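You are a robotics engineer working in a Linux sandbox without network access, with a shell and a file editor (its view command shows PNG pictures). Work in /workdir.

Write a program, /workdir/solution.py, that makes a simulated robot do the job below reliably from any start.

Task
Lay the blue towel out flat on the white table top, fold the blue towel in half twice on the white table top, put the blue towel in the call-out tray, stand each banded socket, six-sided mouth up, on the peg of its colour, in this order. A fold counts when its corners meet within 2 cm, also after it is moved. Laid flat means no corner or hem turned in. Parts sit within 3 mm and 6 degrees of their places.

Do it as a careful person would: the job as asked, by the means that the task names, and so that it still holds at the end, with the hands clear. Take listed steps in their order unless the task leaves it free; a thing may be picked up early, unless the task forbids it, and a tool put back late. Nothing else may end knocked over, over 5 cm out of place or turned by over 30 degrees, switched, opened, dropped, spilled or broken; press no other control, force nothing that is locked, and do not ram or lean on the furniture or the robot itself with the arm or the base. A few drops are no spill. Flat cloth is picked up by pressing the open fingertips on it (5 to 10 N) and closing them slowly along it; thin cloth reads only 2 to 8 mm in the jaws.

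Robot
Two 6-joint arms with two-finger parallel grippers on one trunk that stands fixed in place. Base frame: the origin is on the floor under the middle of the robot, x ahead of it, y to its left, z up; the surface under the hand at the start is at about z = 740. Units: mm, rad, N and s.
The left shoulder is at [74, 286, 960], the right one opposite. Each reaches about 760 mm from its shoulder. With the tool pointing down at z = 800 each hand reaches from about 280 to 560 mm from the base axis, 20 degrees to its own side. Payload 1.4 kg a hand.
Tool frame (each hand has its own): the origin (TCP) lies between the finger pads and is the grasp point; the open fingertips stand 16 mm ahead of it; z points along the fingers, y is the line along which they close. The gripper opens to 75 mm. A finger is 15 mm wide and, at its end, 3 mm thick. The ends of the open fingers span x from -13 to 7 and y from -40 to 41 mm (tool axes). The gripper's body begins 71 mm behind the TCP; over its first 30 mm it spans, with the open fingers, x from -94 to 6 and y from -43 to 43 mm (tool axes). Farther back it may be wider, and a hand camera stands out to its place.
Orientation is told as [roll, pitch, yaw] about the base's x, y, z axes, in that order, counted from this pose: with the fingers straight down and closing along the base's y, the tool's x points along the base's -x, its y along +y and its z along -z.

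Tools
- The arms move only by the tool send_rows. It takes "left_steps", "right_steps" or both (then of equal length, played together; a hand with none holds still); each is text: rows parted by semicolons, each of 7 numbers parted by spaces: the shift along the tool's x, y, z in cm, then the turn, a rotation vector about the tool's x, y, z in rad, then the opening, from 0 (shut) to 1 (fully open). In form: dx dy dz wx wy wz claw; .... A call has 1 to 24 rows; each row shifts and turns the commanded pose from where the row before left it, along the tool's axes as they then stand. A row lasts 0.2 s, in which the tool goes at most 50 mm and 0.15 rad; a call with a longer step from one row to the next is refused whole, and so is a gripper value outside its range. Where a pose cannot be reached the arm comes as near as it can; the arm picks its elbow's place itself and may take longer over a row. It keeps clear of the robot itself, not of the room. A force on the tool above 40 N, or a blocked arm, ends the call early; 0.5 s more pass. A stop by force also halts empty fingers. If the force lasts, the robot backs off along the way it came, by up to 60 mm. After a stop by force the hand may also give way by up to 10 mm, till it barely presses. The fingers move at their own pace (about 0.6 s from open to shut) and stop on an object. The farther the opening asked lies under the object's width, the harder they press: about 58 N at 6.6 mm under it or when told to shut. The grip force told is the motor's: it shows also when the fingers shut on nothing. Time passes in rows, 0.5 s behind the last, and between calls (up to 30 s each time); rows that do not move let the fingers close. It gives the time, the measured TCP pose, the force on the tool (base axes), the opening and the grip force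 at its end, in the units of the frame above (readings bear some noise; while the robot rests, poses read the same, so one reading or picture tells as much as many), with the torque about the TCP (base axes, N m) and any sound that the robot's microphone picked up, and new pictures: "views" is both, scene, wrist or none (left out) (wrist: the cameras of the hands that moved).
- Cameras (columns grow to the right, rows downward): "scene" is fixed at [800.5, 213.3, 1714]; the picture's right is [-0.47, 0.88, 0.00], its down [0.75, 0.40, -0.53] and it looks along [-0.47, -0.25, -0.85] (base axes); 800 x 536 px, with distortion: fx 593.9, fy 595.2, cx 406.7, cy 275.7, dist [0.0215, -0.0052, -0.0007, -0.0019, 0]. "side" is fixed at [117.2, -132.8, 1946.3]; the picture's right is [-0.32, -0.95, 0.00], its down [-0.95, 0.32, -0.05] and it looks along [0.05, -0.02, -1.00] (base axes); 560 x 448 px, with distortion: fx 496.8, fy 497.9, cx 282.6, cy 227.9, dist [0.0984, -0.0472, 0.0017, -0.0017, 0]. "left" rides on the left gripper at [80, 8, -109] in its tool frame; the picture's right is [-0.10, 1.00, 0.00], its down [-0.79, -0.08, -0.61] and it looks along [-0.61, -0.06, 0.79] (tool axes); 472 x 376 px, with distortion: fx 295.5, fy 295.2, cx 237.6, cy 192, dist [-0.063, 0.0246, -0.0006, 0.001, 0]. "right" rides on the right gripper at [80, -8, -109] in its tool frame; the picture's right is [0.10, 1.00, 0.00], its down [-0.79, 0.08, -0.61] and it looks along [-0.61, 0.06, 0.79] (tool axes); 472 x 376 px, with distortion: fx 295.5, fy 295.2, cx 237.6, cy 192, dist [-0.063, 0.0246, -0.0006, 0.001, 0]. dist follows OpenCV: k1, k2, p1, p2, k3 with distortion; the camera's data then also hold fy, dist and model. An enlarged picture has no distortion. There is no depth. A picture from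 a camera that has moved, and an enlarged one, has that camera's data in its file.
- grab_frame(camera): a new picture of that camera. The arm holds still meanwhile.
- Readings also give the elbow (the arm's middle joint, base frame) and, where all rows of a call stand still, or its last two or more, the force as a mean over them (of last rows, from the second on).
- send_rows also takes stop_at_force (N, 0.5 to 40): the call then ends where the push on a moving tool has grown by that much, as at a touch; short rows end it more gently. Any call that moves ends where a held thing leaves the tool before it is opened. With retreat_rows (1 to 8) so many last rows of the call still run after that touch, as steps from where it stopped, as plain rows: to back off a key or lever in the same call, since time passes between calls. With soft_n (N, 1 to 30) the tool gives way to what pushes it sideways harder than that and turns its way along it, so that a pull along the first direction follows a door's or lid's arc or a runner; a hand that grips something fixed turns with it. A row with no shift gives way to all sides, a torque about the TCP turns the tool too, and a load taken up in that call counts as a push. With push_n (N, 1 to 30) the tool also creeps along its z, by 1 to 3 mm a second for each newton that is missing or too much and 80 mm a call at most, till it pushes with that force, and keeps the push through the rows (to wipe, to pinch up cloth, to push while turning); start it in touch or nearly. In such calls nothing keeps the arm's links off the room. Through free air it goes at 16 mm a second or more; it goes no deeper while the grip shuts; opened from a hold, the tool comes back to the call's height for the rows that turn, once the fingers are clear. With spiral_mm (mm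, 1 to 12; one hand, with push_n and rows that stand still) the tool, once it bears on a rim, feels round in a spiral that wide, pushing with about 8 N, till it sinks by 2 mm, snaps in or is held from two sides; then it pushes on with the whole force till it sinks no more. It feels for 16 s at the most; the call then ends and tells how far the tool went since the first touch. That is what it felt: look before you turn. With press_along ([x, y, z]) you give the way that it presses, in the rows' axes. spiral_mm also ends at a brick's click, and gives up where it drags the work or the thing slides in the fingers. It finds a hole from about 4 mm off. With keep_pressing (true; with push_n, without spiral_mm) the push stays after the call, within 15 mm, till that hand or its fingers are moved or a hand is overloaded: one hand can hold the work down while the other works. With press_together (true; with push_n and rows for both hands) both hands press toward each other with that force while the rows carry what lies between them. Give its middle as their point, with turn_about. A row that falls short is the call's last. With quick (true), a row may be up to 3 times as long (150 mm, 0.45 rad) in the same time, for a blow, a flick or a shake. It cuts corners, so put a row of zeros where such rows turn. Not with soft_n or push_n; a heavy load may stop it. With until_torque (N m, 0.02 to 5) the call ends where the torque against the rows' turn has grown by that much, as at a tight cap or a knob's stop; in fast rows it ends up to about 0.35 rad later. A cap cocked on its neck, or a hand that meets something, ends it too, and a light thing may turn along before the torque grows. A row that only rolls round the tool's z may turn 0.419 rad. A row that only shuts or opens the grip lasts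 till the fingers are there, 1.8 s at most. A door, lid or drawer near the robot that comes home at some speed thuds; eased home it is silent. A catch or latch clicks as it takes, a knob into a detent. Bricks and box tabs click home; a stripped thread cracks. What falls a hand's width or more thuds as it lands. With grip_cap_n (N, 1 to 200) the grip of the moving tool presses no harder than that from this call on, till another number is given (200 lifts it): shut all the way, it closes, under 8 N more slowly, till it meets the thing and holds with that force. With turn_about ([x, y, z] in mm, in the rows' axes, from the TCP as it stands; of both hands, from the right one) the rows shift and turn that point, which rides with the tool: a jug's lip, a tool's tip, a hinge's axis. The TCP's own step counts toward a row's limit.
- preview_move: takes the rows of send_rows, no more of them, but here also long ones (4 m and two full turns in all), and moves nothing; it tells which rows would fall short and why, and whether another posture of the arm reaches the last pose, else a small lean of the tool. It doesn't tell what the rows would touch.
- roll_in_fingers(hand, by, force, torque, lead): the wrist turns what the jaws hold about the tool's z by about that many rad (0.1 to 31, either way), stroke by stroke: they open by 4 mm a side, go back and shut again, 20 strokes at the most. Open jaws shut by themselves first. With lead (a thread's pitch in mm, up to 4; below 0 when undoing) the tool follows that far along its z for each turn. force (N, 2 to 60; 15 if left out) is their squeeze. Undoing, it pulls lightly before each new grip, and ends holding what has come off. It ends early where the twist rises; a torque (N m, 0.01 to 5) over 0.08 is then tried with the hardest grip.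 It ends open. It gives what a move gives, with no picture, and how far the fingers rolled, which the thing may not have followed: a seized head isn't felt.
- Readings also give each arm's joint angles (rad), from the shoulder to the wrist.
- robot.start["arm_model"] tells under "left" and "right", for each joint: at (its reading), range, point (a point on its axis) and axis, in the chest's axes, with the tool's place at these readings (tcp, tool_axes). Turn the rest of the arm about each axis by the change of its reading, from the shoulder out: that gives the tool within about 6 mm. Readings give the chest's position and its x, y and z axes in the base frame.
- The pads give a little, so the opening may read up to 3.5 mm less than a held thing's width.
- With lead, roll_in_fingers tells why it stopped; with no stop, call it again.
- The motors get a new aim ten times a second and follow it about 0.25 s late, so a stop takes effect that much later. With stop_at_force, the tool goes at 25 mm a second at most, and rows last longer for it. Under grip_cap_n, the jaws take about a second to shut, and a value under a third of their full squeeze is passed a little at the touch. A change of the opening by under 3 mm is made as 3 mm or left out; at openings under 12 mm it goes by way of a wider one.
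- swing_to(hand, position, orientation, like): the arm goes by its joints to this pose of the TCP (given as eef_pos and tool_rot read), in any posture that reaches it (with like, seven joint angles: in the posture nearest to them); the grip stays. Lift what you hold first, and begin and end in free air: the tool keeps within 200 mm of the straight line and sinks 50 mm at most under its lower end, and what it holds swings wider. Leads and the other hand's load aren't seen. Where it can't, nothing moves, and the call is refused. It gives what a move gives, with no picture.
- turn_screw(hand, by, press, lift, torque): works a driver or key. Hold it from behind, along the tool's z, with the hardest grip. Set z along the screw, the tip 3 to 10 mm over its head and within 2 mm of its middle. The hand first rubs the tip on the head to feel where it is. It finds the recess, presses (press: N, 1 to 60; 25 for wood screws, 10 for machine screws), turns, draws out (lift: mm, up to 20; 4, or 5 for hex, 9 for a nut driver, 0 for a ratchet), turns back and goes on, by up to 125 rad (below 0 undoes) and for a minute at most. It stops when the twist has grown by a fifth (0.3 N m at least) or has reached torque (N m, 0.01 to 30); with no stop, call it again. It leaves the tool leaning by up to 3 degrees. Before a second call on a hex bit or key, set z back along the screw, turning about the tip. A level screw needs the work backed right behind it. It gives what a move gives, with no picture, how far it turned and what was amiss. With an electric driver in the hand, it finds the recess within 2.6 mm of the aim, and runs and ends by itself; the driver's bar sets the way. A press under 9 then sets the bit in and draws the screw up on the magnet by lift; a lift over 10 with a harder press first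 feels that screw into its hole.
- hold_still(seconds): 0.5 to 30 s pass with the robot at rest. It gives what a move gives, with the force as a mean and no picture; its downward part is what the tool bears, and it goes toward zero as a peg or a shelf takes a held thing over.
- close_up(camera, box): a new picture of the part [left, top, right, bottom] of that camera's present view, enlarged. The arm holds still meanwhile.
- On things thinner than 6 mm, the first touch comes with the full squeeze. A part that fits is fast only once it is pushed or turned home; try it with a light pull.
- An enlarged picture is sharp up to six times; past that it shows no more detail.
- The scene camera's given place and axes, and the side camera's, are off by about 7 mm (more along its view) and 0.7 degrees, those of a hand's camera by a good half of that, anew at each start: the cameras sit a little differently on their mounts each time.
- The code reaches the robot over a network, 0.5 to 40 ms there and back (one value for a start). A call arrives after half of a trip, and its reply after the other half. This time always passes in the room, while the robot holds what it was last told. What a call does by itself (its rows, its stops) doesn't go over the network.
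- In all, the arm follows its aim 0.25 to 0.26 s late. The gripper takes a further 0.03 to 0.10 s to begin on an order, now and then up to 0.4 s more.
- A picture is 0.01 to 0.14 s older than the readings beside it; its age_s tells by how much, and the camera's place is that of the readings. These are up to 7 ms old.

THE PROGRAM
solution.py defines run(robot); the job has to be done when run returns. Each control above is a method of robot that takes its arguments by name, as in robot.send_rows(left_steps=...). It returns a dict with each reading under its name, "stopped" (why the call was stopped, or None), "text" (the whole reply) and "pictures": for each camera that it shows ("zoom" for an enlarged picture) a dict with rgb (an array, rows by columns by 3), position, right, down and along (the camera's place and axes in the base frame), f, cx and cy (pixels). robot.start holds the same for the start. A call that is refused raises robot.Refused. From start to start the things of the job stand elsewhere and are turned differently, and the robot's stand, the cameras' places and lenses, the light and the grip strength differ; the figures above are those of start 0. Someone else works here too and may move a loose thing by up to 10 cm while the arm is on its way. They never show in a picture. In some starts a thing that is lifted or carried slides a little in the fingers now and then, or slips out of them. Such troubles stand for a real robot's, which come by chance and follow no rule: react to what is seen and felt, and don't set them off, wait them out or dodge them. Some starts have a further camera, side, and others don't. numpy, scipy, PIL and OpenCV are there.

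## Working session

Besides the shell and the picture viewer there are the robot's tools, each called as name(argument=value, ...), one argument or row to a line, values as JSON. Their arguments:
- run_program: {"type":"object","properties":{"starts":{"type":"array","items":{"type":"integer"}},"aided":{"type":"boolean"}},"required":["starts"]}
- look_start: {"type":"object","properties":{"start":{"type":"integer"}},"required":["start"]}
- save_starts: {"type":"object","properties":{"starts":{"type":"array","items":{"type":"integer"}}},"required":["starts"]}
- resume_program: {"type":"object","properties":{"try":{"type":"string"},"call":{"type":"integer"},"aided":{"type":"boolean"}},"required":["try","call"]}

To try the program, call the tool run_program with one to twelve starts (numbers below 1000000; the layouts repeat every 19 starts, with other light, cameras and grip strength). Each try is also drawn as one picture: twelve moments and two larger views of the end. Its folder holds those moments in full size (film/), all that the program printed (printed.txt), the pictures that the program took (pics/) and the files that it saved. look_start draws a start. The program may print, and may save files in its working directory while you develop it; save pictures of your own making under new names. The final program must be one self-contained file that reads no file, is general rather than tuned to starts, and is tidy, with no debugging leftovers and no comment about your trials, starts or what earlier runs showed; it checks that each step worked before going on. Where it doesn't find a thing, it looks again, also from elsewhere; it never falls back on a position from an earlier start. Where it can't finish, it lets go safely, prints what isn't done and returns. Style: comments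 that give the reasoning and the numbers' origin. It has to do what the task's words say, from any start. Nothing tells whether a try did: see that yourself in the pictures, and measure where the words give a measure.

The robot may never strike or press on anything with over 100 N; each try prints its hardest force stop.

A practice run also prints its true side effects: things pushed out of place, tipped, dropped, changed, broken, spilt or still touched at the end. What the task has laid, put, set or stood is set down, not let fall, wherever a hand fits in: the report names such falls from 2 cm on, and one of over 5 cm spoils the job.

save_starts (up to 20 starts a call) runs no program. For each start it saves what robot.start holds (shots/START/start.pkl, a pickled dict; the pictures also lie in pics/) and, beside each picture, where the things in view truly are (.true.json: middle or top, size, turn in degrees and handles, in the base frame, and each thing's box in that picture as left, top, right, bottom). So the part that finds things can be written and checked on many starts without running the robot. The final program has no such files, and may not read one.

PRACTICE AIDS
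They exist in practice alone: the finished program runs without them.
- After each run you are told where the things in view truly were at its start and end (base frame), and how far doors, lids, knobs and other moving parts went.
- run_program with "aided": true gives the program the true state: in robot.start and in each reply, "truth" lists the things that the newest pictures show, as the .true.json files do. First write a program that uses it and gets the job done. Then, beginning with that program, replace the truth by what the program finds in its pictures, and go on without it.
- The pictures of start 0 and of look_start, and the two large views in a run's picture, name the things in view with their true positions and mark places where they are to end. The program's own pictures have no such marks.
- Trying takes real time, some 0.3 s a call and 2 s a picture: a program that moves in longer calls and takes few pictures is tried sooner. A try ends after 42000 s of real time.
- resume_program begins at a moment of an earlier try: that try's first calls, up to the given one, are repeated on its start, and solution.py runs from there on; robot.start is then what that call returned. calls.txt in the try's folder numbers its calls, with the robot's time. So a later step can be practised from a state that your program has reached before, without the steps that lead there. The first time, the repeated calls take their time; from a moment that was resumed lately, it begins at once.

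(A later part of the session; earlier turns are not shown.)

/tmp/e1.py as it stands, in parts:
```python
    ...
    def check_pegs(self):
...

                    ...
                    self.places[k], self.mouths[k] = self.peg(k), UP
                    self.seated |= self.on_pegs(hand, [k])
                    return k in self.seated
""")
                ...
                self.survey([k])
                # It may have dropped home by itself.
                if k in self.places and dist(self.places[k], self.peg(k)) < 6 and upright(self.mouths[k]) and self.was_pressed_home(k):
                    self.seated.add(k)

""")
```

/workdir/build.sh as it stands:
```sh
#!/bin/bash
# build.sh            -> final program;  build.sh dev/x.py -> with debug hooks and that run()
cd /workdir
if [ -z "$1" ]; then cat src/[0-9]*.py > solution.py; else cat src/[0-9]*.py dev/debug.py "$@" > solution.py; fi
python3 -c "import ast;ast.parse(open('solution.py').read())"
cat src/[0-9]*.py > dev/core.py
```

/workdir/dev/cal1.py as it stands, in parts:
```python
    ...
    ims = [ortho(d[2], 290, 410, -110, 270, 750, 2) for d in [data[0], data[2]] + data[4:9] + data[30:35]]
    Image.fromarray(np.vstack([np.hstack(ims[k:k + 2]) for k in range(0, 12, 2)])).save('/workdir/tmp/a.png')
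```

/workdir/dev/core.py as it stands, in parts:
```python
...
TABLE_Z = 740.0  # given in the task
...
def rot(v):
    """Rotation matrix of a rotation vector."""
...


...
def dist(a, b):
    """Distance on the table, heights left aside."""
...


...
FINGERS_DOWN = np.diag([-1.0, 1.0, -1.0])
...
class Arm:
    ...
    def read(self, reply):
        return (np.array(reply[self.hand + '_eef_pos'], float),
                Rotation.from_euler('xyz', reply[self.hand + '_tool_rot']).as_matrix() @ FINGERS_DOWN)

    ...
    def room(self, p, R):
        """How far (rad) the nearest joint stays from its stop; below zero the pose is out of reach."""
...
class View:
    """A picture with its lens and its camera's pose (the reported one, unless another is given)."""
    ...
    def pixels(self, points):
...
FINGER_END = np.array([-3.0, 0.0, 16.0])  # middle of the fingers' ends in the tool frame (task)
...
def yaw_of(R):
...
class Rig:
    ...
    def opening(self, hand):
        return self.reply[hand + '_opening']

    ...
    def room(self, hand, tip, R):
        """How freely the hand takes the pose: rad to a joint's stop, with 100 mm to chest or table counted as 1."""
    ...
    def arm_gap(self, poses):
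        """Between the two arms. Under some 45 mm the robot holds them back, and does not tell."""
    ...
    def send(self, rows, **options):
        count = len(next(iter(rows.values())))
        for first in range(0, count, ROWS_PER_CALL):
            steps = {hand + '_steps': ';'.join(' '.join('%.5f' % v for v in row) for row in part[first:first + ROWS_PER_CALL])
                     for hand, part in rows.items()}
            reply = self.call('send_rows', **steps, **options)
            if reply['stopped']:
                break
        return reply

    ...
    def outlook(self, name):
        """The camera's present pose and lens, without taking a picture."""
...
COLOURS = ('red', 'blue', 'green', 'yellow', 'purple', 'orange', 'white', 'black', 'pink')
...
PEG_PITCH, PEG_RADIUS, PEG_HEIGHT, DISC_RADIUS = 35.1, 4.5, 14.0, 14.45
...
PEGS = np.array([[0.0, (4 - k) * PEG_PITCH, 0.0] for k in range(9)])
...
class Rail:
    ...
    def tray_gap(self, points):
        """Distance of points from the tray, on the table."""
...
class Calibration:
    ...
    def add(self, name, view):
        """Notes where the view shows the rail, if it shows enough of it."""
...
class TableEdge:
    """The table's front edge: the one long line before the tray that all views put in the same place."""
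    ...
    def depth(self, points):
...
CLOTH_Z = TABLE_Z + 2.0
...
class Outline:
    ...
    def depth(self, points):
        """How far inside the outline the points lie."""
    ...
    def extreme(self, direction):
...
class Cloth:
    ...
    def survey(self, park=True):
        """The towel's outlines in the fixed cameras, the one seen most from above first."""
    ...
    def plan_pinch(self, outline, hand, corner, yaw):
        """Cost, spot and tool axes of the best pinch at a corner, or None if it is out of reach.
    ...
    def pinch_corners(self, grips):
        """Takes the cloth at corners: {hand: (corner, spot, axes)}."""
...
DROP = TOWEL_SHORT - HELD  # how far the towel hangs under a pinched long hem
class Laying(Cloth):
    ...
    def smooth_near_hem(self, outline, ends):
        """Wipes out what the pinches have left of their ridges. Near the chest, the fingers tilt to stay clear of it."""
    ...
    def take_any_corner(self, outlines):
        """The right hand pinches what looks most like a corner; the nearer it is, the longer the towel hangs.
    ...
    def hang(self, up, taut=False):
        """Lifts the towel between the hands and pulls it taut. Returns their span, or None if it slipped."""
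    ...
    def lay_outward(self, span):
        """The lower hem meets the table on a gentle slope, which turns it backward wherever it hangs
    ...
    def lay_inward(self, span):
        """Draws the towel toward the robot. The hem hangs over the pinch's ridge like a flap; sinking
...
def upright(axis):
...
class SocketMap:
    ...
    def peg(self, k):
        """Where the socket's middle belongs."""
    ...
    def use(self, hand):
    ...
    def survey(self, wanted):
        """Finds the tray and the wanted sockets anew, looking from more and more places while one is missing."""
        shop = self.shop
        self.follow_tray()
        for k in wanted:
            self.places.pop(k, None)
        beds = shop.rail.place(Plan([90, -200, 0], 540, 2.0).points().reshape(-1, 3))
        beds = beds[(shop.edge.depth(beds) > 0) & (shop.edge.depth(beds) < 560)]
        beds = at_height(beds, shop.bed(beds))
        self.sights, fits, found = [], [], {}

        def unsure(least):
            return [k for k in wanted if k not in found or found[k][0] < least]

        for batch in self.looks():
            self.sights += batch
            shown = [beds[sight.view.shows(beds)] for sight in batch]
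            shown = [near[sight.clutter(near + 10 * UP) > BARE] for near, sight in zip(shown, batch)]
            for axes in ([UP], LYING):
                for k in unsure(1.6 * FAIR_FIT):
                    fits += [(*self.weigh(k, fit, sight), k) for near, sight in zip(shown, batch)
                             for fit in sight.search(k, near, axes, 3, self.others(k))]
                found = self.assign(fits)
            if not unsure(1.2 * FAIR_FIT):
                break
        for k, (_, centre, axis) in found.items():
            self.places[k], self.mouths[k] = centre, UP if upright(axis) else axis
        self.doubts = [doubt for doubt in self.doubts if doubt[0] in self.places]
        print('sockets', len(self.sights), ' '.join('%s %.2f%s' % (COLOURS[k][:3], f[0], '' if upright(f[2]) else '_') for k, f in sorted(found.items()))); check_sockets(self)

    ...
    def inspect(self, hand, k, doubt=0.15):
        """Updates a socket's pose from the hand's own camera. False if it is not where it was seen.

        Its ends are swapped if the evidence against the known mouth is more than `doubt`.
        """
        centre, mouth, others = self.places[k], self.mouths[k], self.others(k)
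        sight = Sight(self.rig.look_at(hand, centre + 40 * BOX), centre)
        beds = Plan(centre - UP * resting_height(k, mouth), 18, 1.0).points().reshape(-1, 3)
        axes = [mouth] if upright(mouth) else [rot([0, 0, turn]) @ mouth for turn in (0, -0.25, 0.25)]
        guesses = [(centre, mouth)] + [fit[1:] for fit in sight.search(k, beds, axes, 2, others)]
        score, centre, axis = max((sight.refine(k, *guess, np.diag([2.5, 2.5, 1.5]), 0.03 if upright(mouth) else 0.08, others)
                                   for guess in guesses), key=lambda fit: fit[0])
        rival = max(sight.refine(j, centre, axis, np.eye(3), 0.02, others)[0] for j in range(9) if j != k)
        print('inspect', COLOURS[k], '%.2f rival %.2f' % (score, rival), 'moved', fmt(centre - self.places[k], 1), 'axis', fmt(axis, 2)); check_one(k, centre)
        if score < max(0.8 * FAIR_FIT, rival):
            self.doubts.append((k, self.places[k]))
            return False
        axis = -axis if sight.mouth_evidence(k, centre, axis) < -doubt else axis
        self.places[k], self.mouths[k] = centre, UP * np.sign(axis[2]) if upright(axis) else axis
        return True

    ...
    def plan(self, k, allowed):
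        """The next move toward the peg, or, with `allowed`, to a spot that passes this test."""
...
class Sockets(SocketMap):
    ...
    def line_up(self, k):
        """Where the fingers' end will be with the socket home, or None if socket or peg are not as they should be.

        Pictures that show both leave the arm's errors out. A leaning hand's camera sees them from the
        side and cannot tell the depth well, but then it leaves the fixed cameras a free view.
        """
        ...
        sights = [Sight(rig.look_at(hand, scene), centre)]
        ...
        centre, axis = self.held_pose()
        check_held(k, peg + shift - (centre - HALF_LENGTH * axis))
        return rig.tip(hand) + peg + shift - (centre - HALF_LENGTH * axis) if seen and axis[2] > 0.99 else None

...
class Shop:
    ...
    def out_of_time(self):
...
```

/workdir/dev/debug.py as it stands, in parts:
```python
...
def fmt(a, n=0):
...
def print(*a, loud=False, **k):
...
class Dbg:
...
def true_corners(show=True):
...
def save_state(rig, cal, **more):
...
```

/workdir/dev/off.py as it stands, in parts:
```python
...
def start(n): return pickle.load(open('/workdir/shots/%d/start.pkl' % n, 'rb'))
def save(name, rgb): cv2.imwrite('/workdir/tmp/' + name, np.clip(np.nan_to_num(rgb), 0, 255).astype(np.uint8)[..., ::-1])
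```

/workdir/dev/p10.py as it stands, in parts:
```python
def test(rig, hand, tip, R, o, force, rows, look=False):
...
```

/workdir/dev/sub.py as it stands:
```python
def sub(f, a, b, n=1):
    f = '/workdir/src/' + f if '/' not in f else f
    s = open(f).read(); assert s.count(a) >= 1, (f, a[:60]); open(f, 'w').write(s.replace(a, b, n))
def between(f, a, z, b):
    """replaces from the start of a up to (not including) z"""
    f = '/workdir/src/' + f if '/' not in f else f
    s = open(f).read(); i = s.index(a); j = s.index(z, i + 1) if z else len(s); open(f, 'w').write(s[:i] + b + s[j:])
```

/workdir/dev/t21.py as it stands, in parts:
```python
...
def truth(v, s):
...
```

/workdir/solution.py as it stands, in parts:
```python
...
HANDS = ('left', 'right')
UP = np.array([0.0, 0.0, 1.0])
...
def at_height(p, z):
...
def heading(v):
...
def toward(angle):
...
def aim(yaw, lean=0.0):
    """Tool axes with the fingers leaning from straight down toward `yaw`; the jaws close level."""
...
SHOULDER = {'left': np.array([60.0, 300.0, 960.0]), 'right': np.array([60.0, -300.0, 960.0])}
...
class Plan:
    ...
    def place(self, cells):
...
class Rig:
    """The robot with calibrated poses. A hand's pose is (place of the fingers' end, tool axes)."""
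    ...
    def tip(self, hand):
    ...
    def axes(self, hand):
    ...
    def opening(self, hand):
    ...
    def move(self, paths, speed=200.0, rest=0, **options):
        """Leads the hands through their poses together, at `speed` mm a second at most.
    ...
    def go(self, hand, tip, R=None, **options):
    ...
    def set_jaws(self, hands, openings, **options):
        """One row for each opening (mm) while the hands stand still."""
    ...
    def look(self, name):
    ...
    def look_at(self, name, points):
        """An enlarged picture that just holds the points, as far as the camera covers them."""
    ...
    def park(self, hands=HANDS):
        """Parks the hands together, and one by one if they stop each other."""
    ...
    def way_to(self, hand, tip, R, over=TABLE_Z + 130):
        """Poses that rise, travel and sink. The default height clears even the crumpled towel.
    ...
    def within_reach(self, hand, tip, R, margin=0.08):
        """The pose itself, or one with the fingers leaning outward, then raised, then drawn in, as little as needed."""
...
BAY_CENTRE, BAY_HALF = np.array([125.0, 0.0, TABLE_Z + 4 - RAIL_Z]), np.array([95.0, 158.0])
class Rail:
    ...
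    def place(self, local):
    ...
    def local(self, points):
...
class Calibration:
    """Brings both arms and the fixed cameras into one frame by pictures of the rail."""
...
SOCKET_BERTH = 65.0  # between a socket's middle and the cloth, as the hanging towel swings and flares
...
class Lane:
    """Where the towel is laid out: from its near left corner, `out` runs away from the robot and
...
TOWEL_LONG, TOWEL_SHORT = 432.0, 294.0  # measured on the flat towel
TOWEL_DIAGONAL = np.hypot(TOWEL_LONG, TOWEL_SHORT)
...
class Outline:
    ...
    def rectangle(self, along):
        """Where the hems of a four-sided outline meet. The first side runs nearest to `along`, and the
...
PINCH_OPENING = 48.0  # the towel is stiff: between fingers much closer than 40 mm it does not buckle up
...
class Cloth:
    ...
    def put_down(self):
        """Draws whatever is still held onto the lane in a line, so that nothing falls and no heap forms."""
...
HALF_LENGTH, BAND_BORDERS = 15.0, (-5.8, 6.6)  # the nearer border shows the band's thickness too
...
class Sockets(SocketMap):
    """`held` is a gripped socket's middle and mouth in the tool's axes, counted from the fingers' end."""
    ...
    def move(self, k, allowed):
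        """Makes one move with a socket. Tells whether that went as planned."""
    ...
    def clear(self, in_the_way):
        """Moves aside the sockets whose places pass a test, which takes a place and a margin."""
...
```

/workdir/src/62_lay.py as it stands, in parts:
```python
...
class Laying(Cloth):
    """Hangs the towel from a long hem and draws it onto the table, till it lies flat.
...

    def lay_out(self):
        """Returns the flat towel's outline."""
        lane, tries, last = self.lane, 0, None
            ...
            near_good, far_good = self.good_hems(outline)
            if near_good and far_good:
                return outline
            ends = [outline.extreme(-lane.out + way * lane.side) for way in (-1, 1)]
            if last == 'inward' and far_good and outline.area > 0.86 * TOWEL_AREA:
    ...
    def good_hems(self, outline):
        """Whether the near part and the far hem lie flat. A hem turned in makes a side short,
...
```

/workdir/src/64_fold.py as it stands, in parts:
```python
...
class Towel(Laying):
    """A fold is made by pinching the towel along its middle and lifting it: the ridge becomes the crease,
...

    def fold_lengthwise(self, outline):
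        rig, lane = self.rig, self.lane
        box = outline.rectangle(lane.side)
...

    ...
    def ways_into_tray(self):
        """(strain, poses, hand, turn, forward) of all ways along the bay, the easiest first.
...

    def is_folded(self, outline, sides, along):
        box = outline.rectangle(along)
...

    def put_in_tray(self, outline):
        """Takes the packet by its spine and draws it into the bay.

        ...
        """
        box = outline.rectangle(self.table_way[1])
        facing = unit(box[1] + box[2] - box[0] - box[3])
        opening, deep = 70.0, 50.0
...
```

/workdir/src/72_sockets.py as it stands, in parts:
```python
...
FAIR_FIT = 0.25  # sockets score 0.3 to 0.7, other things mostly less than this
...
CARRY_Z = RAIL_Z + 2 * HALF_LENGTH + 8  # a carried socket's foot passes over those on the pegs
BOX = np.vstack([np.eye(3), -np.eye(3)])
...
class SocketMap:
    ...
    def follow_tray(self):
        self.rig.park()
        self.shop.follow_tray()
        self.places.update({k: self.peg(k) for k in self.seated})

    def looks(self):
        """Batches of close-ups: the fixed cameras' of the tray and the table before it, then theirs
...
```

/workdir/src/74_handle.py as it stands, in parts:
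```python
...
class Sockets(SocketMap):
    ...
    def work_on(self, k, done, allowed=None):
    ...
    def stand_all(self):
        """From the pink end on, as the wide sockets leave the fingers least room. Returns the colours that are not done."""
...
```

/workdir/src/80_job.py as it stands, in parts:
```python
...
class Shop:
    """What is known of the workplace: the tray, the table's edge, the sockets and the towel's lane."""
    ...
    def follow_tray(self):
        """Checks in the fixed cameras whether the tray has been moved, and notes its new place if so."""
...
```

```bash
cd /workdir/dev && python3 - <<'EOF'
s = open('/tmp/e1.py').read()
s = s.replace("""                # It may have dropped home by itself.
                if k in self.places and dist(self.places[k], self.peg(k)) < 6 and upright(self.mouths[k]) and self.was_pressed_home(k):
                    self.seated.add(k)
""", "")
s = s.replace("""                    self.seated |= self.on_pegs(hand, [k])
""", """                    self.seated.add(k)
                    if not self.on_pegs(hand, [k]):
                        self.check_pegs()
""")
s += '''
between('74_handle.py', "    def stand_all(", None, """    def stand_all(self):
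        \\"\\"\\"Returns the colours that are not done.

        What has fallen into the tray goes first, as it may block a peg. The rest go from the pink
        end on, as the wide sockets leave the fingers least room.
        \\"\\"\\"
        for _ in range(6):
            waiting = [k for k in range(8, -1, -1) if k not in self.seated]
            if not waiting or self.shop.out_of_time():
                break
            self.survey(waiting)
            for k in sorted(waiting, key=lambda k: k in self.places and self.shop.rail.tray_gap(self.places[k]) > 0):
                self.work_on(k, lambda: k in self.seated)
            self.check_pegs()
        return [COLOURS[k] for k in range(9) if k not in self.seated]
""")
'''
exec(s)
EOF
grep -h '^pegs' ../runs/062_*/log.txt ../runs/061_*/log.txt | cut -c1-120 | head -30
```

```text
pegs scene 0.65/0.4 0.63/0.2 0.59/0.6 0.57/0.4 0.53/0.4 0.15/3.8 0.57/0.7
pegs side 0.67/0.5 0.64/0.5 0.56/0.2 0.54/0.2 0.52/0.2 0.13/0.4 0.51/0.6
pegs scene 0.65/0.3 0.62/0.2 0.58/0.5 0.57/0.3 0.54/0.3 0.58/0.9 0.56/0.7
pegs side 0.67/0.6 0.62/0.5 0.55/0.2 0.54/0.2 0.52/0.2 0.51/0.7 0.48/0.7
pegs scene 0.68/0.6 0.57/0.3 0.61/0.3 0.49/0.6
pegs side 0.49/0.5 0.48/0.6 0.56/0.4 0.42/0.8
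pegs scene 0.65/0.1 0.64/0.2 0.59/0.3 0.58/0.2 0.49/0.6 0.50/0.7 0.55/0.4 0.51/0.6 0.36/0.4
pegs side 0.72/0.4 0.71/0.5 0.56/0.6 0.49/0.5 0.58/0.3 0.52/0.6 0.51/0.6 0.50/0.3 0.46/0.1
pegs scene 0.63/0.5 0.63/0.5 0.56/0.5 0.59/0.6 0.51/0.8 0.47/0.5
pegs side 0.53/0.3 0.58/0.2 0.56/0.5 0.57/0.4 0.60/0.4 0.55/0.4
pegs scene 0.61/0.3 0.58/0.4 0.55/0.2 0.47/0.6 0.53/0.6 0.15/2.0 0.54/0.4 0.59/0.3 0.43/0.7
pegs side 0.56/0.7 0.60/0.7 0.51/0.4 0.47/0.7 0.54/0.7 0.15/2.8 0.51/0.5 0.55/0.6 0.51/0.8
pegs scene 0.59/0.4 0.58/0.4 0.54/0.2 0.48/0.5 0.55/0.6 0.59/0.6 0.56/0.4 0.51/0.8 0.44/0.9
pegs side 0.57/0.7 0.61/0.6 0.52/0.4 0.48/0.7 0.53/0.6 0.50/0.3 0.49/0.3 0.55/0.5 0.49/0.9
pegs scene 0.65/0.5 0.60/0.6 0.55/0.5 0.52/0.2 0.61/0.3 0.55/0.3 0.55/0.1 0.37/0.5
pegs side 0.68/0.3 0.69/0.4 0.63/0.3 0.51/0.3 0.57/0.3 0.59/0.6 0.64/0.6 0.52/0.4
pegs scene 0.65/0.5 0.61/0.7 0.56/0.6 0.60/0.3 0.53/0.3 0.54/0.4 0.55/0.4 0.55/0.1 0.36/0.2
pegs side 0.67/0.3 0.70/0.4 0.64/0.3 0.51/0.4 0.65/0.5 0.56/0.4 0.60/0.6 0.63/0.6 0.53/0.4
```

```bash
cd /workdir/dev && python3 - <<'EOF'
from sub import *
sub('72_sockets.py', "if score > 0.8 * FAIR_FIT and np.linalg.norm(centre - self.peg(k)) < 3}", "if score > FAIR_FIT and np.linalg.norm(centre - self.peg(k)) < 3}")
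sub('62_lay.py', '''    def lay_out(self):
        """Returns the flat towel's outline."""''', '''    def lay_out(self, anew):
        """Returns the flat towel's outline. With `anew`, it is not left as it lies even if that is flat."""''')
sub('62_lay.py', """            if near_good and far_good:
                return outline
""", """            if near_good and far_good and not anew:
                return outline
            anew = False
""")
sub('64_fold.py', """    def fold_lengthwise(self, outline):
""", '''    def fold_into_tray(self):
        """Takes the towel from state to state. A step that has left it as it lay is tried again;
        if that does not help, or if a step has spoilt it, it is laid out anew."""
        steps = self.fold_lengthwise, self.fold_across, self.put_in_tray
        states = (lambda outline: all(self.good_hems(outline)),
                  lambda outline: self.is_folded(outline, TOWEL_LONG, self.lane.side),
                  lambda outline: self.is_folded(outline, TOWEL_LONG / 2, self.table_way[1]),
                  self.is_in_tray)
        outline, done, tries = self.lay_out(False), 0, 0
        while done < len(steps):
            made = steps[done](outline)
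            self.put_down()
            outline = self.survey()[0]
            print('STEP', done, made); fold_data(self, done + made)
            if made and states[done + 1](outline):
                done, tries = done + 1, 0
            elif tries < 2 and states[done](outline):
                tries += 1
            else:
                outline, done, tries = self.lay_out(True), 0, 0

    def fold_lengthwise(self, outline):
''')
between('64_fold.py', "    def is_folded(", "    def put_in_tray(", '''    def is_folded(self, outline, length, along):
        """Layers that do not meet make the outline larger than the packet should be, or leave its corners blunt."""
        box = outline.rectangle(along)
        over = dist(box, np.roll(box, -1, 0)) - np.tile([length, TOWEL_SHORT / 2], 2)
        blunt = dist(box[:, None], outline.rim).min(1)
        print('folded? over', fmt(over), 'blunt', fmt(blunt), 'area %.3f' % (outline.area / length / TOWEL_SHORT * 2))
        return np.abs(over).max() < 17 and blunt.max() < 18 and outline.area < 1.12 * length * TOWEL_SHORT / 2

    def is_in_tray(self, outline):
        self.shop.follow_tray()
        rail = self.shop.rail
        beyond = (np.abs(rail.local(outline.rim) - BAY_CENTRE)[:, :2] - BAY_HALF).max()
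        print('beyond the bay %.0f' % beyond)
        return self.is_folded(outline, TOWEL_LONG / 2, rail.R[:, 1]) and beyond < 8

''')
sub('64_fold.py', """        box = outline.rectangle(self.table_way[1])
        facing""", """        self.shop.follow_tray()
        self.tray_ways = self.ways_into_tray()
        box = outline.rectangle(self.table_way[1])
        facing""")
s = open('/workdir/src/80_job.py').read()
s += '''

def clear_lane(shop, sockets):
    """Chooses the towel's lane, and moves aside the sockets that the towel would sweep over."""
    sockets.survey(range(9))
    shop.lane = lane = Lane(shop.rail, shop.edge, shop.sockets.values())
    corners = [lane.place(out, side) for out in (0, lane.depth - 30) for side in (0, TOWEL_DIAGONAL)]
    swept = cv2.convexHull(np.float32(np.vstack([Cloth(shop).survey()[0].rim, corners])[:, :2]))
    sockets.clear(lambda place, margin: -cv2.pointPolygonTest(swept, (float(place[0]), float(place[1])), True) < SOCKET_BERTH + margin)


def let_go_safely(rig):
    """Lowers whatever is still held till it rests, and takes the hands away."""
    for hand in HANDS:
        if rig.jaws[hand] == 0 and rig.opening(hand) > 0.7:
            rig.go(hand, at_height(rig.tip(hand), min(rig.tip(hand)[2], CARRY_Z + HALF_LENGTH)), speed=100)
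            rig.set_jaws(hand, [0] * 20, push_n=2.0, press_along=(rig.axes(hand).T @ -UP).tolist())
            rig.set_jaws(hand, [PINCH_OPENING] * 3)
    rig.park()


def run(robot):
    rig = Rig(robot)
    undone = 'the towel is not folded in the tray, and the sockets are not on their pegs'
    try:
        calibration = Calibration(rig)
        calibration.run()
        shop = Shop(rig, calibration)
        sockets = Sockets(shop)
        clear_lane(shop, sockets)
        Towel(shop).fold_into_tray()
        undone, shop.bay_filling = 'not all sockets are on their pegs', 10.0
        missing = sockets.stand_all()
        print('Not done: no socket stands on the peg for ' + ', '.join(missing) if missing else 'The job is done.')
    except (GiveUp, robot.Refused) as reason:
        print('Not done: %s (%s).' % (undone, reason))
    let_go_safely(rig)
'''
open('/workdir/src/80_job.py', 'w').write(s)
EOF
cat >> debug.py <<'EOF'
def metrics(what, t):
    c = true_corners(False)
    if c is None: return print('RES %-6s' % what, 't%.0f #%d' % (t.rig.reply['clock'], Dbg.n), loud=True)
    D = np.linalg.norm(c[:, None] - c, axis=-1)
    print('RES %-6s' % what, 't%.0f #%d' % (t.rig.reply['clock'], Dbg.n), 'open', Dbg.truth['blue towel']['lies_open'], 'd01 %.0f d23 %.0f d03 %.0f d12 %.0f d02 %.0f d13 %.0f' % (D[0, 1], D[2, 3], D[0, 3], D[1, 2], D[0, 2], D[1, 3]), loud=True)
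    return D
def fold_data(t, state):
    metrics('state%d' % state, t); rig = t.rig
    if state >= 2 and Dbg.truth:
        for name in rig.fixed: rig.look_at(name, [t.middle + (x, y, 0) for x in (-150, 150) for y in (-150, 150)])
        c = true_corners(False)
        if np.ptp(c, axis=0).max() < 60:
            c = c.mean(0); hand = min(HANDS, key=lambda h: dist(c, SHOULDER[h])); yaw = heading(c - SHOULDER[hand])
            rig.move({hand: rig.way_to(hand, *rig.within_reach(hand, c + 90 * UP + 20 * toward(yaw), aim(yaw, 0.3)))}, speed=240, rest=1)
            rig.look_at(hand, c + 60 * BOX); rig.park()
        print('fold data till', Dbg.n)
EOF
cat > p32.py <<'EOF'
_run = run
_T = Towel.__init__
def _dT(self, shop):
    save_state(shop.rig, Dbg.cal, edge=vars(shop.edge), lane=vars(shop.lane), sockets=shop.sockets); print('towel begins at', Dbg.n, 't%.0f' % shop.rig.reply['clock'], 'lane', fmt(shop.lane.origin), fmt(shop.lane.out, 2), shop.lane.depth, loud=True)
    Dbg.verbose = True; Dbg.shop = shop; _T(self, shop)
Towel.__init__ = _dT
_L = Laying.lay_out
def _dL(self, anew):
    o = _L(self, anew); metrics('flat', self); return o
Laying.lay_out = _dL
@guarded
def run(robot):
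    global TIME_LIMIT
    TIME_LIMIT = 640
    _run(robot); Dbg.rig.look('scene')
    print('RES end t%.0f' % Dbg.rig.reply['clock'], 'cpu %.0f' % time.process_time(), 'wall %.0f' % (time.time() - Dbg.t0), loud=True)
EOF
cd .. && ./build.sh dev/p32.py && python3 -m pyflakes solution.py 2>/dev/null | head; cat dev/t21.py | head -20; cat dev/off.py
```

```text
from off import *
def crop(v, p, half=24, size=380):
    uv = v.pixels(p); s = half * v.focal[0] / np.linalg.norm(p - v.p)
    M = np.array([[size/2/s, 0, size/2 - uv[0]*size/2/s], [0, size/2/s, size/2 - uv[1]*size/2/s]])
    return cv2.warpAffine(v.rgb, M, (size, size), flags=cv2.INTER_CUBIC)
def truth(v, s):
    T = v.d['truth']['call-out tray_bay']; Q = rot([0, 0, np.radians(T['yaw'] + 90)]); rail = Rail(*s['rail'])
    return {k.split()[0]: rail.place((np.array(t['centre']) - T['top']) @ Q + BAY_CENTRE) for k, t in v.d['truth'].items() if 'socket' in k}
if __name__ == '__main__':
    V = views('059_start5'); s = pickle.load(open('/workdir/runs/059_start5/state.pkl', 'rb'))
    v = V[35]; T = truth(v, s); ims = [crop(v, T[c]) for c in ('black', 'white', 'blue')]
    v = V[182]; T = truth(v, s); ims += [crop(v, T['red'])]
    V = views('059_start11'); s = pickle.load(open('/workdir/runs/059_start11/state.pkl', 'rb'))
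    for n in (133, 145, 163, 164):
        v = V[n]; T = truth(v, s); ims.append(crop(v, T['yellow']))
    save('a.png', np.vstack([np.hstack(ims[:4]), np.hstack(ims[4:])]))
import sys, pickle, glob, json
sys.path.insert(0, '/workdir/dev')
from core import *
np.set_printoptions(suppress=True, linewidth=200, precision=1)
def fmt(a, n=0):
    a = np.round(np.asarray(a, float), n)
    return str((a.astype(int) if n == 0 else a).tolist()).replace(' ', '')
def views(run):
    out = {}
    for d in pickle.load(open('/workdir/runs/%s/views.pkl' % run, 'rb')):
        pic = dict(d['pic']); im = cv2.imread('/workdir/runs/%s/v%03d_%s.png' % (run, d['n'], d['name']))
        if im is None: continue
        pic['rgb'] = im[..., ::-1].copy()
        v = View(pic, d['p'], d['R']); v.d = d; v.name = d['name']; v.n = d['n']; out[d['n']] = v
    return out
def start(n): return pickle.load(open('/workdir/shots/%d/start.pkl' % n, 'rb'))
def save(name, rgb): cv2.imwrite('/workdir/tmp/' + name, np.clip(np.nan_to_num(rgb), 0, 255).astype(np.uint8)[..., ::-1])
```

```bash
cd /workdir && cat src/20_view.py | sed -n 1,80p; sed -n 1,45p src/40_rail.py; python3 -c "
import json;d=json.load(open('shots/3/pics/'+sorted(__import__('os').listdir('shots/3/pics'))[-1]));print(str(d)[:900])"; ls shots/3/pics
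```

```text
# ----------------------------------------------------------------------------------------------
# Pictures
# ----------------------------------------------------------------------------------------------

class View:
    """A picture with its lens and its camera's pose (the reported one, unless another is given)."""

    def __init__(self, picture, p=None, R=None):
        self.picture = picture
        self.rgb = picture['rgb']
        self.size = np.array(self.rgb.shape[1::-1])
        self.focal = np.array([picture['f'], picture.get('fy', picture['f'])])
        self.centre = np.array([picture['cx'], picture['cy']])
        self.lens = np.asarray(picture.get('dist', np.zeros(5)), float)
        if R is None:
            p = np.array(picture['position'], float)
            R = Rotation.from_matrix(np.stack([picture[k] for k in ('right', 'down', 'along')], 1)).as_matrix()
        self.p, self.R = p, R

    def moved(self, step, about):
        """The same picture as if taken from a pose shifted by step[:3] and turned by step[3:]."""
        Q = rot(step[3:])
        return View(self.picture, about + Q @ (self.p - about) + step[:3], Q @ self.R)

    def pixels(self, points):
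        d = (np.asarray(points, float) - self.p) @ self.R
        z = np.maximum(d[..., 2], 1.0)
        x, y = d[..., 0] / z, d[..., 1] / z
        if self.lens.any():
            k1, k2, p1, p2, _ = self.lens
            r2 = np.minimum(x * x + y * y, 1.5)  # the polynomial folds back far outside the picture
            k = 1 + k1 * r2 + k2 * r2 * r2
            x, y = x * k + 2 * p1 * x * y + p2 * (r2 + 2 * x * x), y * k + p1 * (r2 + 2 * y * y) + 2 * p2 * x * y
        return np.stack([x, y], -1) * self.focal + self.centre

    def shows(self, points, border=0):
        uv = self.pixels(points)
        return ((uv >= border) & (uv <= self.size - 1 - border)).all(-1)

    def rays(self, pixels):
        xy = (np.asarray(pixels, float) - self.centre) / self.focal
        if self.lens.any():
            xy = cv2.undistortPoints(xy.reshape(-1, 1, 2), np.eye(3), self.lens).reshape(xy.shape)
        return np.concatenate([xy, np.ones_like(xy[..., :1])], -1) @ self.R.T

    def on_level(self, pixels, z):
        """Where the pixels' rays meet the level plane at height z."""
        d = self.rays(pixels)
        return self.p + d * ((z - self.p[2]) / np.minimum(d[..., 2], -1e-3))[..., None]

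    def sample(self, points, image=None):
        """The image's values (colours, unless another image is given) at points; NaN outside."""
        uv = self.pixels(points).astype(np.float32)
        count = uv.size // 2
        grid = np.pad(uv.reshape(-1, 2), ((0, 1000 - count % 1000), (0, 0))).reshape(-1, 1000, 2)  # remap wants a picture's shape
        image = np.asarray(self.rgb if image is None else image, np.float32)
        out = cv2.remap(image, grid, None, cv2.INTER_LINEAR, borderValue=(np.nan,) * 4)
        return out.reshape((-1,) + image.shape[2:])[:count].reshape(uv.shape[:-1] + image.shape[2:])


class Plan:
    """A square grid on a level plane, for pictures resampled as seen from straight above."""

    def __init__(self, centre, half, cell):
        self.cell = cell
        self.count = int(2 * half / cell) + 1
        self.origin = np.asarray(centre, float) - [half, half, 0]

    def points(self):
        steps = np.arange(self.count) * self.cell
        x, y = np.meshgrid(steps, steps)
        return self.origin + np.stack([x, y, np.zeros_like(x)], -1)

    def place(self, cells):
        return at_height(np.asarray(cells, float) * self.cell + self.origin[:2], self.origin[2])

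    def cells(self, points):
        return (np.asarray(points, float)[..., :2] - self.origin[:2]) / self.cell


# ----------------------------------------------------------------------------------------------
# The tray's peg rail, and calibration on it
# ----------------------------------------------------------------------------------------------

# The rail's frame: origin on the middle disc, x toward the tray's bay, y toward the red end.
# Its measures (mm) and colours were taken from close-ups of the tray.
COLOURS = ('red', 'blue', 'green', 'yellow', 'purple', 'orange', 'white', 'black', 'pink')
DISC_RGB = np.array([(220, 70, 60), (80, 130, 220), (70, 190, 110), (240, 225, 110), (160, 110, 215),
                     (235, 140, 80), (240, 240, 240), (60, 60, 62), (235, 130, 205)], float)
RAIL_GREY = 115.0
RAIL_Z = TABLE_Z + 18.0
PEG_PITCH, PEG_RADIUS, PEG_HEIGHT, DISC_RADIUS = 35.1, 4.5, 14.0, 14.45
STRIP_NEAR, STRIP_FAR = -20.7, -37.0  # the white strip with the numbers
PEGS = np.array([[0.0, (4 - k) * PEG_PITCH, 0.0] for k in range(9)])
TRAY_X, TRAY_Y = (-44.0, 226.0), 165.0
BAY_CENTRE, BAY_HALF = np.array([125.0, 0.0, TABLE_Z + 4 - RAIL_Z]), np.array([95.0, 158.0])


class Rail:
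    def __init__(self, x, y, yaw):
        self.origin, self.yaw = np.array([x, y, RAIL_Z]), yaw
        self.R = rot([0, 0, yaw])

    def place(self, local):
        return self.origin + np.asarray(local, float) @ self.R.T

    def local(self, points):
        return (np.asarray(points, float) - self.origin) @ self.R

    def tray_gap(self, points):
        """Distance of points from the tray, on the table."""
        x, y, _ = np.moveaxis(self.local(points), -1, 0)
        return np.hypot(np.maximum(np.maximum(TRAY_X[0] - x, x - TRAY_X[1]), 0), np.maximum(np.abs(y) - TRAY_Y, 0))

    def covers(self, points):
        """Which points lie on the rail, whose blue and purple discs could pass for cloth."""
        x, y, _ = np.moveaxis(self.local(points), -1, 0)
        return (np.abs(x) < 28) & (np.abs(y) < TRAY_Y - 25)

    def seen_from(self, view):
        """The view with its pose told in the rail's frame."""
        return View(view.picture, self.local(view.p), self.R.T @ view.R)

{'time_s': 0.0, 'things': [{'name': 'blue towel', 'centre': [349.0, -270.0, 767.0], 'corners': [[191.0, -259.0, 753.0], [184.0, -276.0, 755.0], [446.0, -260.0, 741.0], [464.0, -217.0, 744.0]], 'top_z': 825.0, 'own_corners': [[464.0, -217.0, 744.0], [346.0, -264.0, 741.0], [215.0, -301.0, 746.0], [365.0, -208.0, 744.0]], 'lies_open': 0.19, 'box': [306, 204, 370, 299]}, {'name': 'white table top', 'top': [304.0, -474.0, 740.0], 'size': [1520.0, 670.0], 'yaw': 45.0}, {'name': 'call-out tray', 'top': [678.0, -70.0, 744.0], 'size': [316.0, 190.0], 'yaw': -135.0}, {'name': 'red banded socket', 'centre': [345.0, 3.0, 755.0], 'size': [17.0, 17.0, 30.0], 'yaw': -80.0, 'tilt': 0, 'foot_top_z': [740.0, 770.0], 'box': [237, 267, 245, 276]}, {'name': 'blue banded socket', 'centre': [443.0, -1.0, 755.0],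 'size': [17.0, 17.0, 30.0], 'yaw': 161.0, 'tilt': 0, 'foot_top_z': [740.0, 770.0], 'box': [229, 23
000_left.json
000_left.png
000_left.true.json
000_right.json
000_right.png
000_right.true.json
000_scene.json
000_scene.png
000_scene.true.json
000_side.json
000_side.png
000_side.true.json
```

```bash
cd /workdir/dev && python3 - <<'EOF'
from sub import *
sub('74_handle.py', "rig.tip(hand)[2] < home[2] + PEG_HEIGHT / 2:", "rig.tip(hand)[2] < home[2] + 6:")
EOF
cat > mock.py <<'EOF'
"""Kinematic mock: exercises the towel's code paths and checks reach, for any saved start."""
from off import *
import core, time, builtins
LOG = []
core.fmt = fmt; core.Q = {}
for n in ('check_sockets', 'check_one', 'check_held', 'snap', 'true_corners', 'fold_data'): setattr(core, n, lambda *a: None)
core.print = lambda *a, **k: LOG.append(' '.join(map(str, a)))
class Refused(Exception): pass
class Robot:
    Refused = Refused
    def __init__(s, n): s.start = start(n); s.r = {k: v for k, v in s.start.items() if k != 'pictures'}; s.r['stopped'] = None; s.notes = []
    def hold_still(s, seconds): s.r['clock'] += seconds + .8; return dict(s.r)
    def send_rows(s, **a):
        paths = {}
        for h in HANDS:
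            if h + '_steps' not in a: continue
            p, R = s.rig.arms[h].read(s.r); rows = np.array([[float(v) for v in r.split()] for r in a[h + '_steps'].split(';')])
            assert np.linalg.norm(rows[:, :3], axis=1).max() <= 5 and np.linalg.norm(rows[:, 3:6], axis=1).max() <= .15 and len(rows) <= 24
            paths[h] = []
            for r in rows: p = p + R @ r[:3] * 10; R = R @ rot(r[3:6]); paths[h].append((p + R @ FINGER_END, R))
            if 'push_n' in a and abs((R @ a['press_along'])[2]) > .9: p = p + UP * (TABLE_Z + 2 - (p + R @ FINGER_END)[2])
            s.r[h + '_eef_pos'] = p; s.r[h + '_tool_rot'] = Rotation.from_matrix(R @ FINGERS_DOWN).as_euler('xyz'); s.r[h + '_opening'] = max(rows[-1, 6] * 75, 3)
        for i in range(len(rows)):
            gap = s.rig.arm_gap({h: paths[h][i] for h in paths})
            room = min(s.rig.room(h, *paths[h][i]) for h in paths)
            if gap < 45 or room < -0.03:
                import traceback
                s.notes.append('%s gap %.0f room %.2f' % ([f.name for f in traceback.extract_stack() if f.name not in ('send_rows', 'call', 'send', 'move', 'carry', 'go', 'shift')][-1], gap, room)); break
        s.r['clock'] += .2 * len(rows) + .7
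        return dict(s.r)
def things(n): return {t['name'] + ('_bay' if 'top' in t and 'tray' in t['name'] else ''): t for f in glob.glob('/workdir/shots/%d/pics/*.true.json' % n) for t in json.load(open(f))['things']}
def setup(n):
    robot = Robot(n); rig = robot.rig = Rig(robot); T = things(n); bay = T['call-out tray_bay']; yaw = np.radians(bay['yaw'] + 90)
    shop = Shop.__new__(Shop); shop.rig = rig; shop.rail = Rail(*(np.array(bay['top']) - rot([0, 0, yaw]) @ BAY_CENTRE)[:2], yaw); rig.ground = shop.ground; shop.bay_filling = 0
    top = T['white table top']; shop.edge = TableEdge.__new__(TableEdge); shop.edge.inward = toward(np.radians(top['yaw'] - 90)); shop.edge.inward *= np.sign(shop.edge.inward[0])
    shop.edge.point = np.array(top['top']) - 335 * shop.edge.inward
    shop.sockets = {COLOURS.index(k.split()[0]): np.array(t['centre']) for k, t in T.items() if 'socket' in k}
    shop.follow_tray = lambda: None; rig.poly = None; rig.T = T
    def look(name, points=None):
        rig.steady(name); v = rig.outlook(name); im = np.full(v.rgb.shape, 200, np.uint8); poly = rig.poly
        ring = np.vstack([np.linspace(a, b, 30) for a, b in zip(poly, np.roll(poly, -1, 0))])
        if name in HANDS: ring = ring[(ring - v.p) @ v.R[:, 2] > 20]
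        if len(ring) > 3: cv2.fillPoly(im, [np.int32(np.clip(v.pixels(ring), -3000, 3000) * 16)], (50, 80, 190), cv2.LINE_AA, 4)
        return View(dict(v.picture, rgb=im), v.p, v.R)
    rig.look = rig.look_at = look
    return robot, rig, shop
def rect(o, a, b): return at_height(np.array([o, o + a, o + a + b, o + b]), CLOTH_Z)
if __name__ == '__main__':
  for n in map(int, sys.argv[1:]):
    t0 = time.time(); robot, rig, shop = setup(n); out = []
    c = np.array(rig.T['blue towel']['corners']); rig.poly = at_height(cv2.boxPoints(cv2.minAreaRect(np.float32(c[:, :2]))), CLOTH_Z); first = rig.poly
    class S:
        survey = lambda s, w: None
        def clear(s, test):
            s.k = [k for k, p in shop.sockets.items() if test(p, 0)]; m = Sockets(shop); m.sights = [type('F', (), dict(clutter=lambda s, p: np.zeros(len(p))))()]
            for k in shop.sockets: m.mouths[k] = UP
            for k in s.k:
                p = m.plan(k, lambda spot: not test(spot, 15)); out.append('%s%s' % (COLOURS[k][:3], '+%.0f' % dist(p[1][0], m.places[k]) if p else 'X'))
                if p: m.places[k] = p[1][0]
    rig.park(); clear_lane(shop, S()); lane = shop.lane; t1 = time.time()
    t = Towel(shop); out.append('plan %.0fs' % (time.time() - t1))
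    core.lowest_point = lambda views, held, c: held - 490 * UP
    def step(name, f):
        c = rig.reply['clock']; r = f(); out.append('%s%s %.0f' % (name, '' if r is not None and r is not False else ' FAIL', rig.reply['clock'] - c)); return r
    step('any', lambda: t.take_any_corner(t.survey())) or (t.put_down(), setattr(rig, 'poly', rect(lane.place(50, 30), 350 * lane.side, 150 * lane.out)), step('any', lambda: t.take_any_corner(t.survey())))
    step('low', t.take_lowest_corner)
    t.stretch = lambda: 480 if len(out) < 99 and not hasattr(t, 'second') else 394
    def fhe(e):
        t.second = 1; h = rig.tip('left'); rig.poly = np.array([at_height(h, CLOTH_Z), lane.place(40, 500), lane.place(270, 360)]); return t.survey(park=False)[0], lane.place(270, 360)
    t.free_hem_end = fhe
    step('hem', t.take_long_hem); step('out', lambda: t.lay_outward(394))
    rig.poly = rect(lane.place(20, 0), 432 * lane.side, 250 * lane.out); o = t.survey()[0]; ends = [o.extreme(-lane.out + w * lane.side) for w in (-1, 1)]
    g = [t.plan_pinch(o, h, e, heading(ends[1] - ends[0])) for h, e in zip(HANDS, ends)]
    step('near', lambda: all(g) and t.pinch_corners({h: (e, *x[1:]) for h, e, x in zip(HANDS, ends, g)}) and t.hang(DROP + 70, True)); step('in', lambda: t.lay_inward(394))
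    rig.poly = rect(lane.place(25, 0), 432 * lane.side, 294 * lane.out); o = t.survey()[0]; ends = [o.extreme(-lane.out + w * lane.side) for w in (-1, 1)]
    step('wipe', lambda: t.smooth_near_hem(o, ends) or True)
    def after(name, poly):
        f = getattr(t, name)
        def g(o): r = step(name[-6:], lambda: f(o)); rig.poly = poly(); assert r, out; return r
        setattr(t, name, g)
    after('fold_lengthwise', lambda: rect(lane.place(15, 0), 432 * lane.side, 147 * lane.out))
    def packet():
        poses, f = t.table_way; a = toward(yaw_of(poses[-1][1])); return rect(poses[-1][0] + 40 * f - 113 * a, -216 * f, 147 * a)
    after('fold_across', packet)
    after('put_in_tray', lambda: rect(shop.rail.place(BAY_CENTRE + [-73, -108, 0]), 216 * shop.rail.R[:, 1], 147 * shop.rail.R[:, 0]))
    try: t.fold_into_tray()
    except AssertionError: out.append('STOP')
    rig.jaws['left'] = 0; rig.go('left', lane.place(100, 50, 300), aim(0)); t.put_down(); let_go_safely(rig)
    print(n, ' | '.join(out), '\n    ', sorted(set(robot.notes)), '%.0fs' % (time.time() - t0), flush=True)
EOF
cd .. && ./build.sh dev/p32.py && cd dev && timeout 560 python3 mock.py 0 2 3 2>&1 | tail -20
```

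```text
0 red+370 | yelX | plan 5s | any 14 | low 29 | hem 32 | out 9 | near 27 | in 16 | wipe 24 | thwise 33 | across 30 | n_tray 33 
     ['take_lowest_corner gap 191 room -1.00', 'take_lowest_corner gap 227 room -0.47'] 11s
2 pin+73 | plan 3s | any 16 | low 31 | hem 32 | out 9 | near 27 | in 16 | wipe 24 | thwise 34 | across 30 | n_tray 37 
     ['take_lowest_corner gap 223 room -0.79', 'take_lowest_corner gap 259 room -0.25'] 8s
3 plan 3s | any 19 | low 30 | hem 32 | out 9 | near 27 | in 16 | wipe 0 | thwise FAIL 9 | STOP 
     ['take_lowest_corner gap 215 room -0.88', 'take_lowest_corner gap 251 room -0.32'] 7s
```

```bash
cd /workdir/dev && cat > /tmp/d.py <<'EOF'
import sys; sys.argv=['mock.py','3']
src=open('/workdir/dev/mock.py').read()
exec(compile(src,'mock','exec'))
print('\n'.join(LOG[-8:])); print(fmt(lane.origin),fmt(lane.out,2),lane.depth, fmt(rig.poly), fmt(shop.edge.depth(rig.poly)))
EOF
python3 /tmp/d.py | tail -10 | cut -c1-250; cat > /tmp/d2.py <<'EOF'
from mock import *
import matplotlib; matplotlib.use('Agg'); import matplotlib.pyplot as plt
fig, axs = plt.subplots(2, 3, figsize=(16, 11))
for n, ax in zip((0, 1, 8, 2, 3, 5), axs.ravel()):
    robot, rig, shop = setup(n); lane = Lane(shop.rail, shop.edge, shop.sockets.values())
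    def P(p, *a, **k): p = np.array(p); ax.plot(-p[:, 1], p[:, 0], *a, **k)
    P([lane.place(o, s) for o, s in ((0,0),(lane.depth,0),(lane.depth,TOWEL_DIAGONAL),(0,TOWEL_DIAGONAL),(0,0))], 'g'); c = rig.T['blue towel']['corners']; P(c + c[:1], 'b')
    P(shop.rail.place([(x, y, 0) for x, y in ((-44,-165),(226,-165),(226,165),(-44,165),(-44,-165))]), 'k'); P(list(shop.sockets.values()), 'ro'); P(shop.rail.place(PEGS), 'k.')
    e = shop.edge; s = np.cross(UP, e.inward); P([e.point + a * s + b * e.inward for a, b in ((-760,0),(760,0),(760,670),(-760,670),(-760,0))], 'y'); P([(0,-430),(165,-430),(165,430),(0,430)], 'm')
    ax.set_aspect('equal'); ax.set_title(str(n)); ax.set_xlim(-800, 800); ax.set_ylim(0, 1000); ax.grid()
plt.tight_layout(); plt.savefig('/tmp/a.png', dpi=80)
EOF
cp /tmp/d2.py d2.py; python3 d2.py 2>&1 | tail -3
```

```text
    import matplotlib; matplotlib.use('Agg'); import matplotlib.pyplot as plt
    ^^^^^^^^^^^^^^^^^
ModuleNotFoundError: No module named 'matplotlib'Traceback (most recent call last):
  File "/tmp/d.py", line 3, in <module>
    exec(compile(src,'mock','exec'))
    ~~~~^^^^^^^^^^^^^^^^^^^^^^^^^^^^
  File "mock", line 2, in <module>
    src=open('/workdir/dev/mock.py').read()
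    ^^^^^^^^^^^^^^^^^
ModuleNotFoundError: No module named 'off'
```

```bash
cd /workdir/dev && PYTHONPATH=. python3 /tmp/d.py | tail -10 | cut -c1-250; cat > d2.py <<'EOF'
from mock import *
ims = []
for n in map(int, sys.argv[1:]):
    robot, rig, shop = setup(n); lane = Lane(shop.rail, shop.edge, shop.sockets.values()); im = np.full((330, 500, 3), 255, np.uint8)
    px = lambda p: np.int32(np.stack([250 - np.array(p)[..., 1] / 3, 320 - np.array(p)[..., 0] / 3], -1))
    def P(p, c): cv2.polylines(im, [px(p)], True, c, 1)
    P([lane.place(o, s) for o, s in ((0,0),(lane.depth,0),(lane.depth,TOWEL_DIAGONAL),(0,TOWEL_DIAGONAL))], (0,160,0)); P(rig.T['blue towel']['corners'], (0,0,255))
    P(shop.rail.place([(x, y, 0) for x, y in ((-44,-165),(226,-165),(226,165),(-44,165))]), (0,0,0))
    for p in shop.sockets.values(): cv2.circle(im, tuple(map(int, px(p))), 3, (255,0,0), -1)
    for p in shop.rail.place(PEGS): cv2.circle(im, tuple(map(int, px(p))), 1, (0,0,0), -1)
    e = shop.edge; s = np.cross(UP, e.inward); P([e.point + a * s + b * e.inward for a, b in ((-760,0),(760,0),(760,670),(-760,670))], (200,160,0)); P([(0,-430),(165,-430),(165,430),(0,430)], (200,0,200))
    cv2.putText(im, str(n), (5, 20), 0, .7, (0,0,0)); ims.append(im)
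save('a.png', np.vstack([np.hstack(ims[k:k+3]) for k in range(0, len(ims), 3)]))
EOF
python3 d2.py 0 1 8 16 17 2 4 3 5
```

```text
Traceback (most recent call last):
  File "/tmp/d.py", line 3, in <module>
    exec(compile(src,'mock','exec'))
    ~~~~^^^^^^^^^^^^^^^^^^^^^^^^^^^^
  File "mock", line 2, in <module>
    src=open('/workdir/dev/mock.py').read()
    ^^^^^^^^^^^^^^^^^
  File "/workdir/dev/off.py", line 3, in <module>
    from core import *
  File "/workdir/dev/core.py", line 3, in <module>
    import cv2
ModuleNotFoundError: No module named 'cv2'
```

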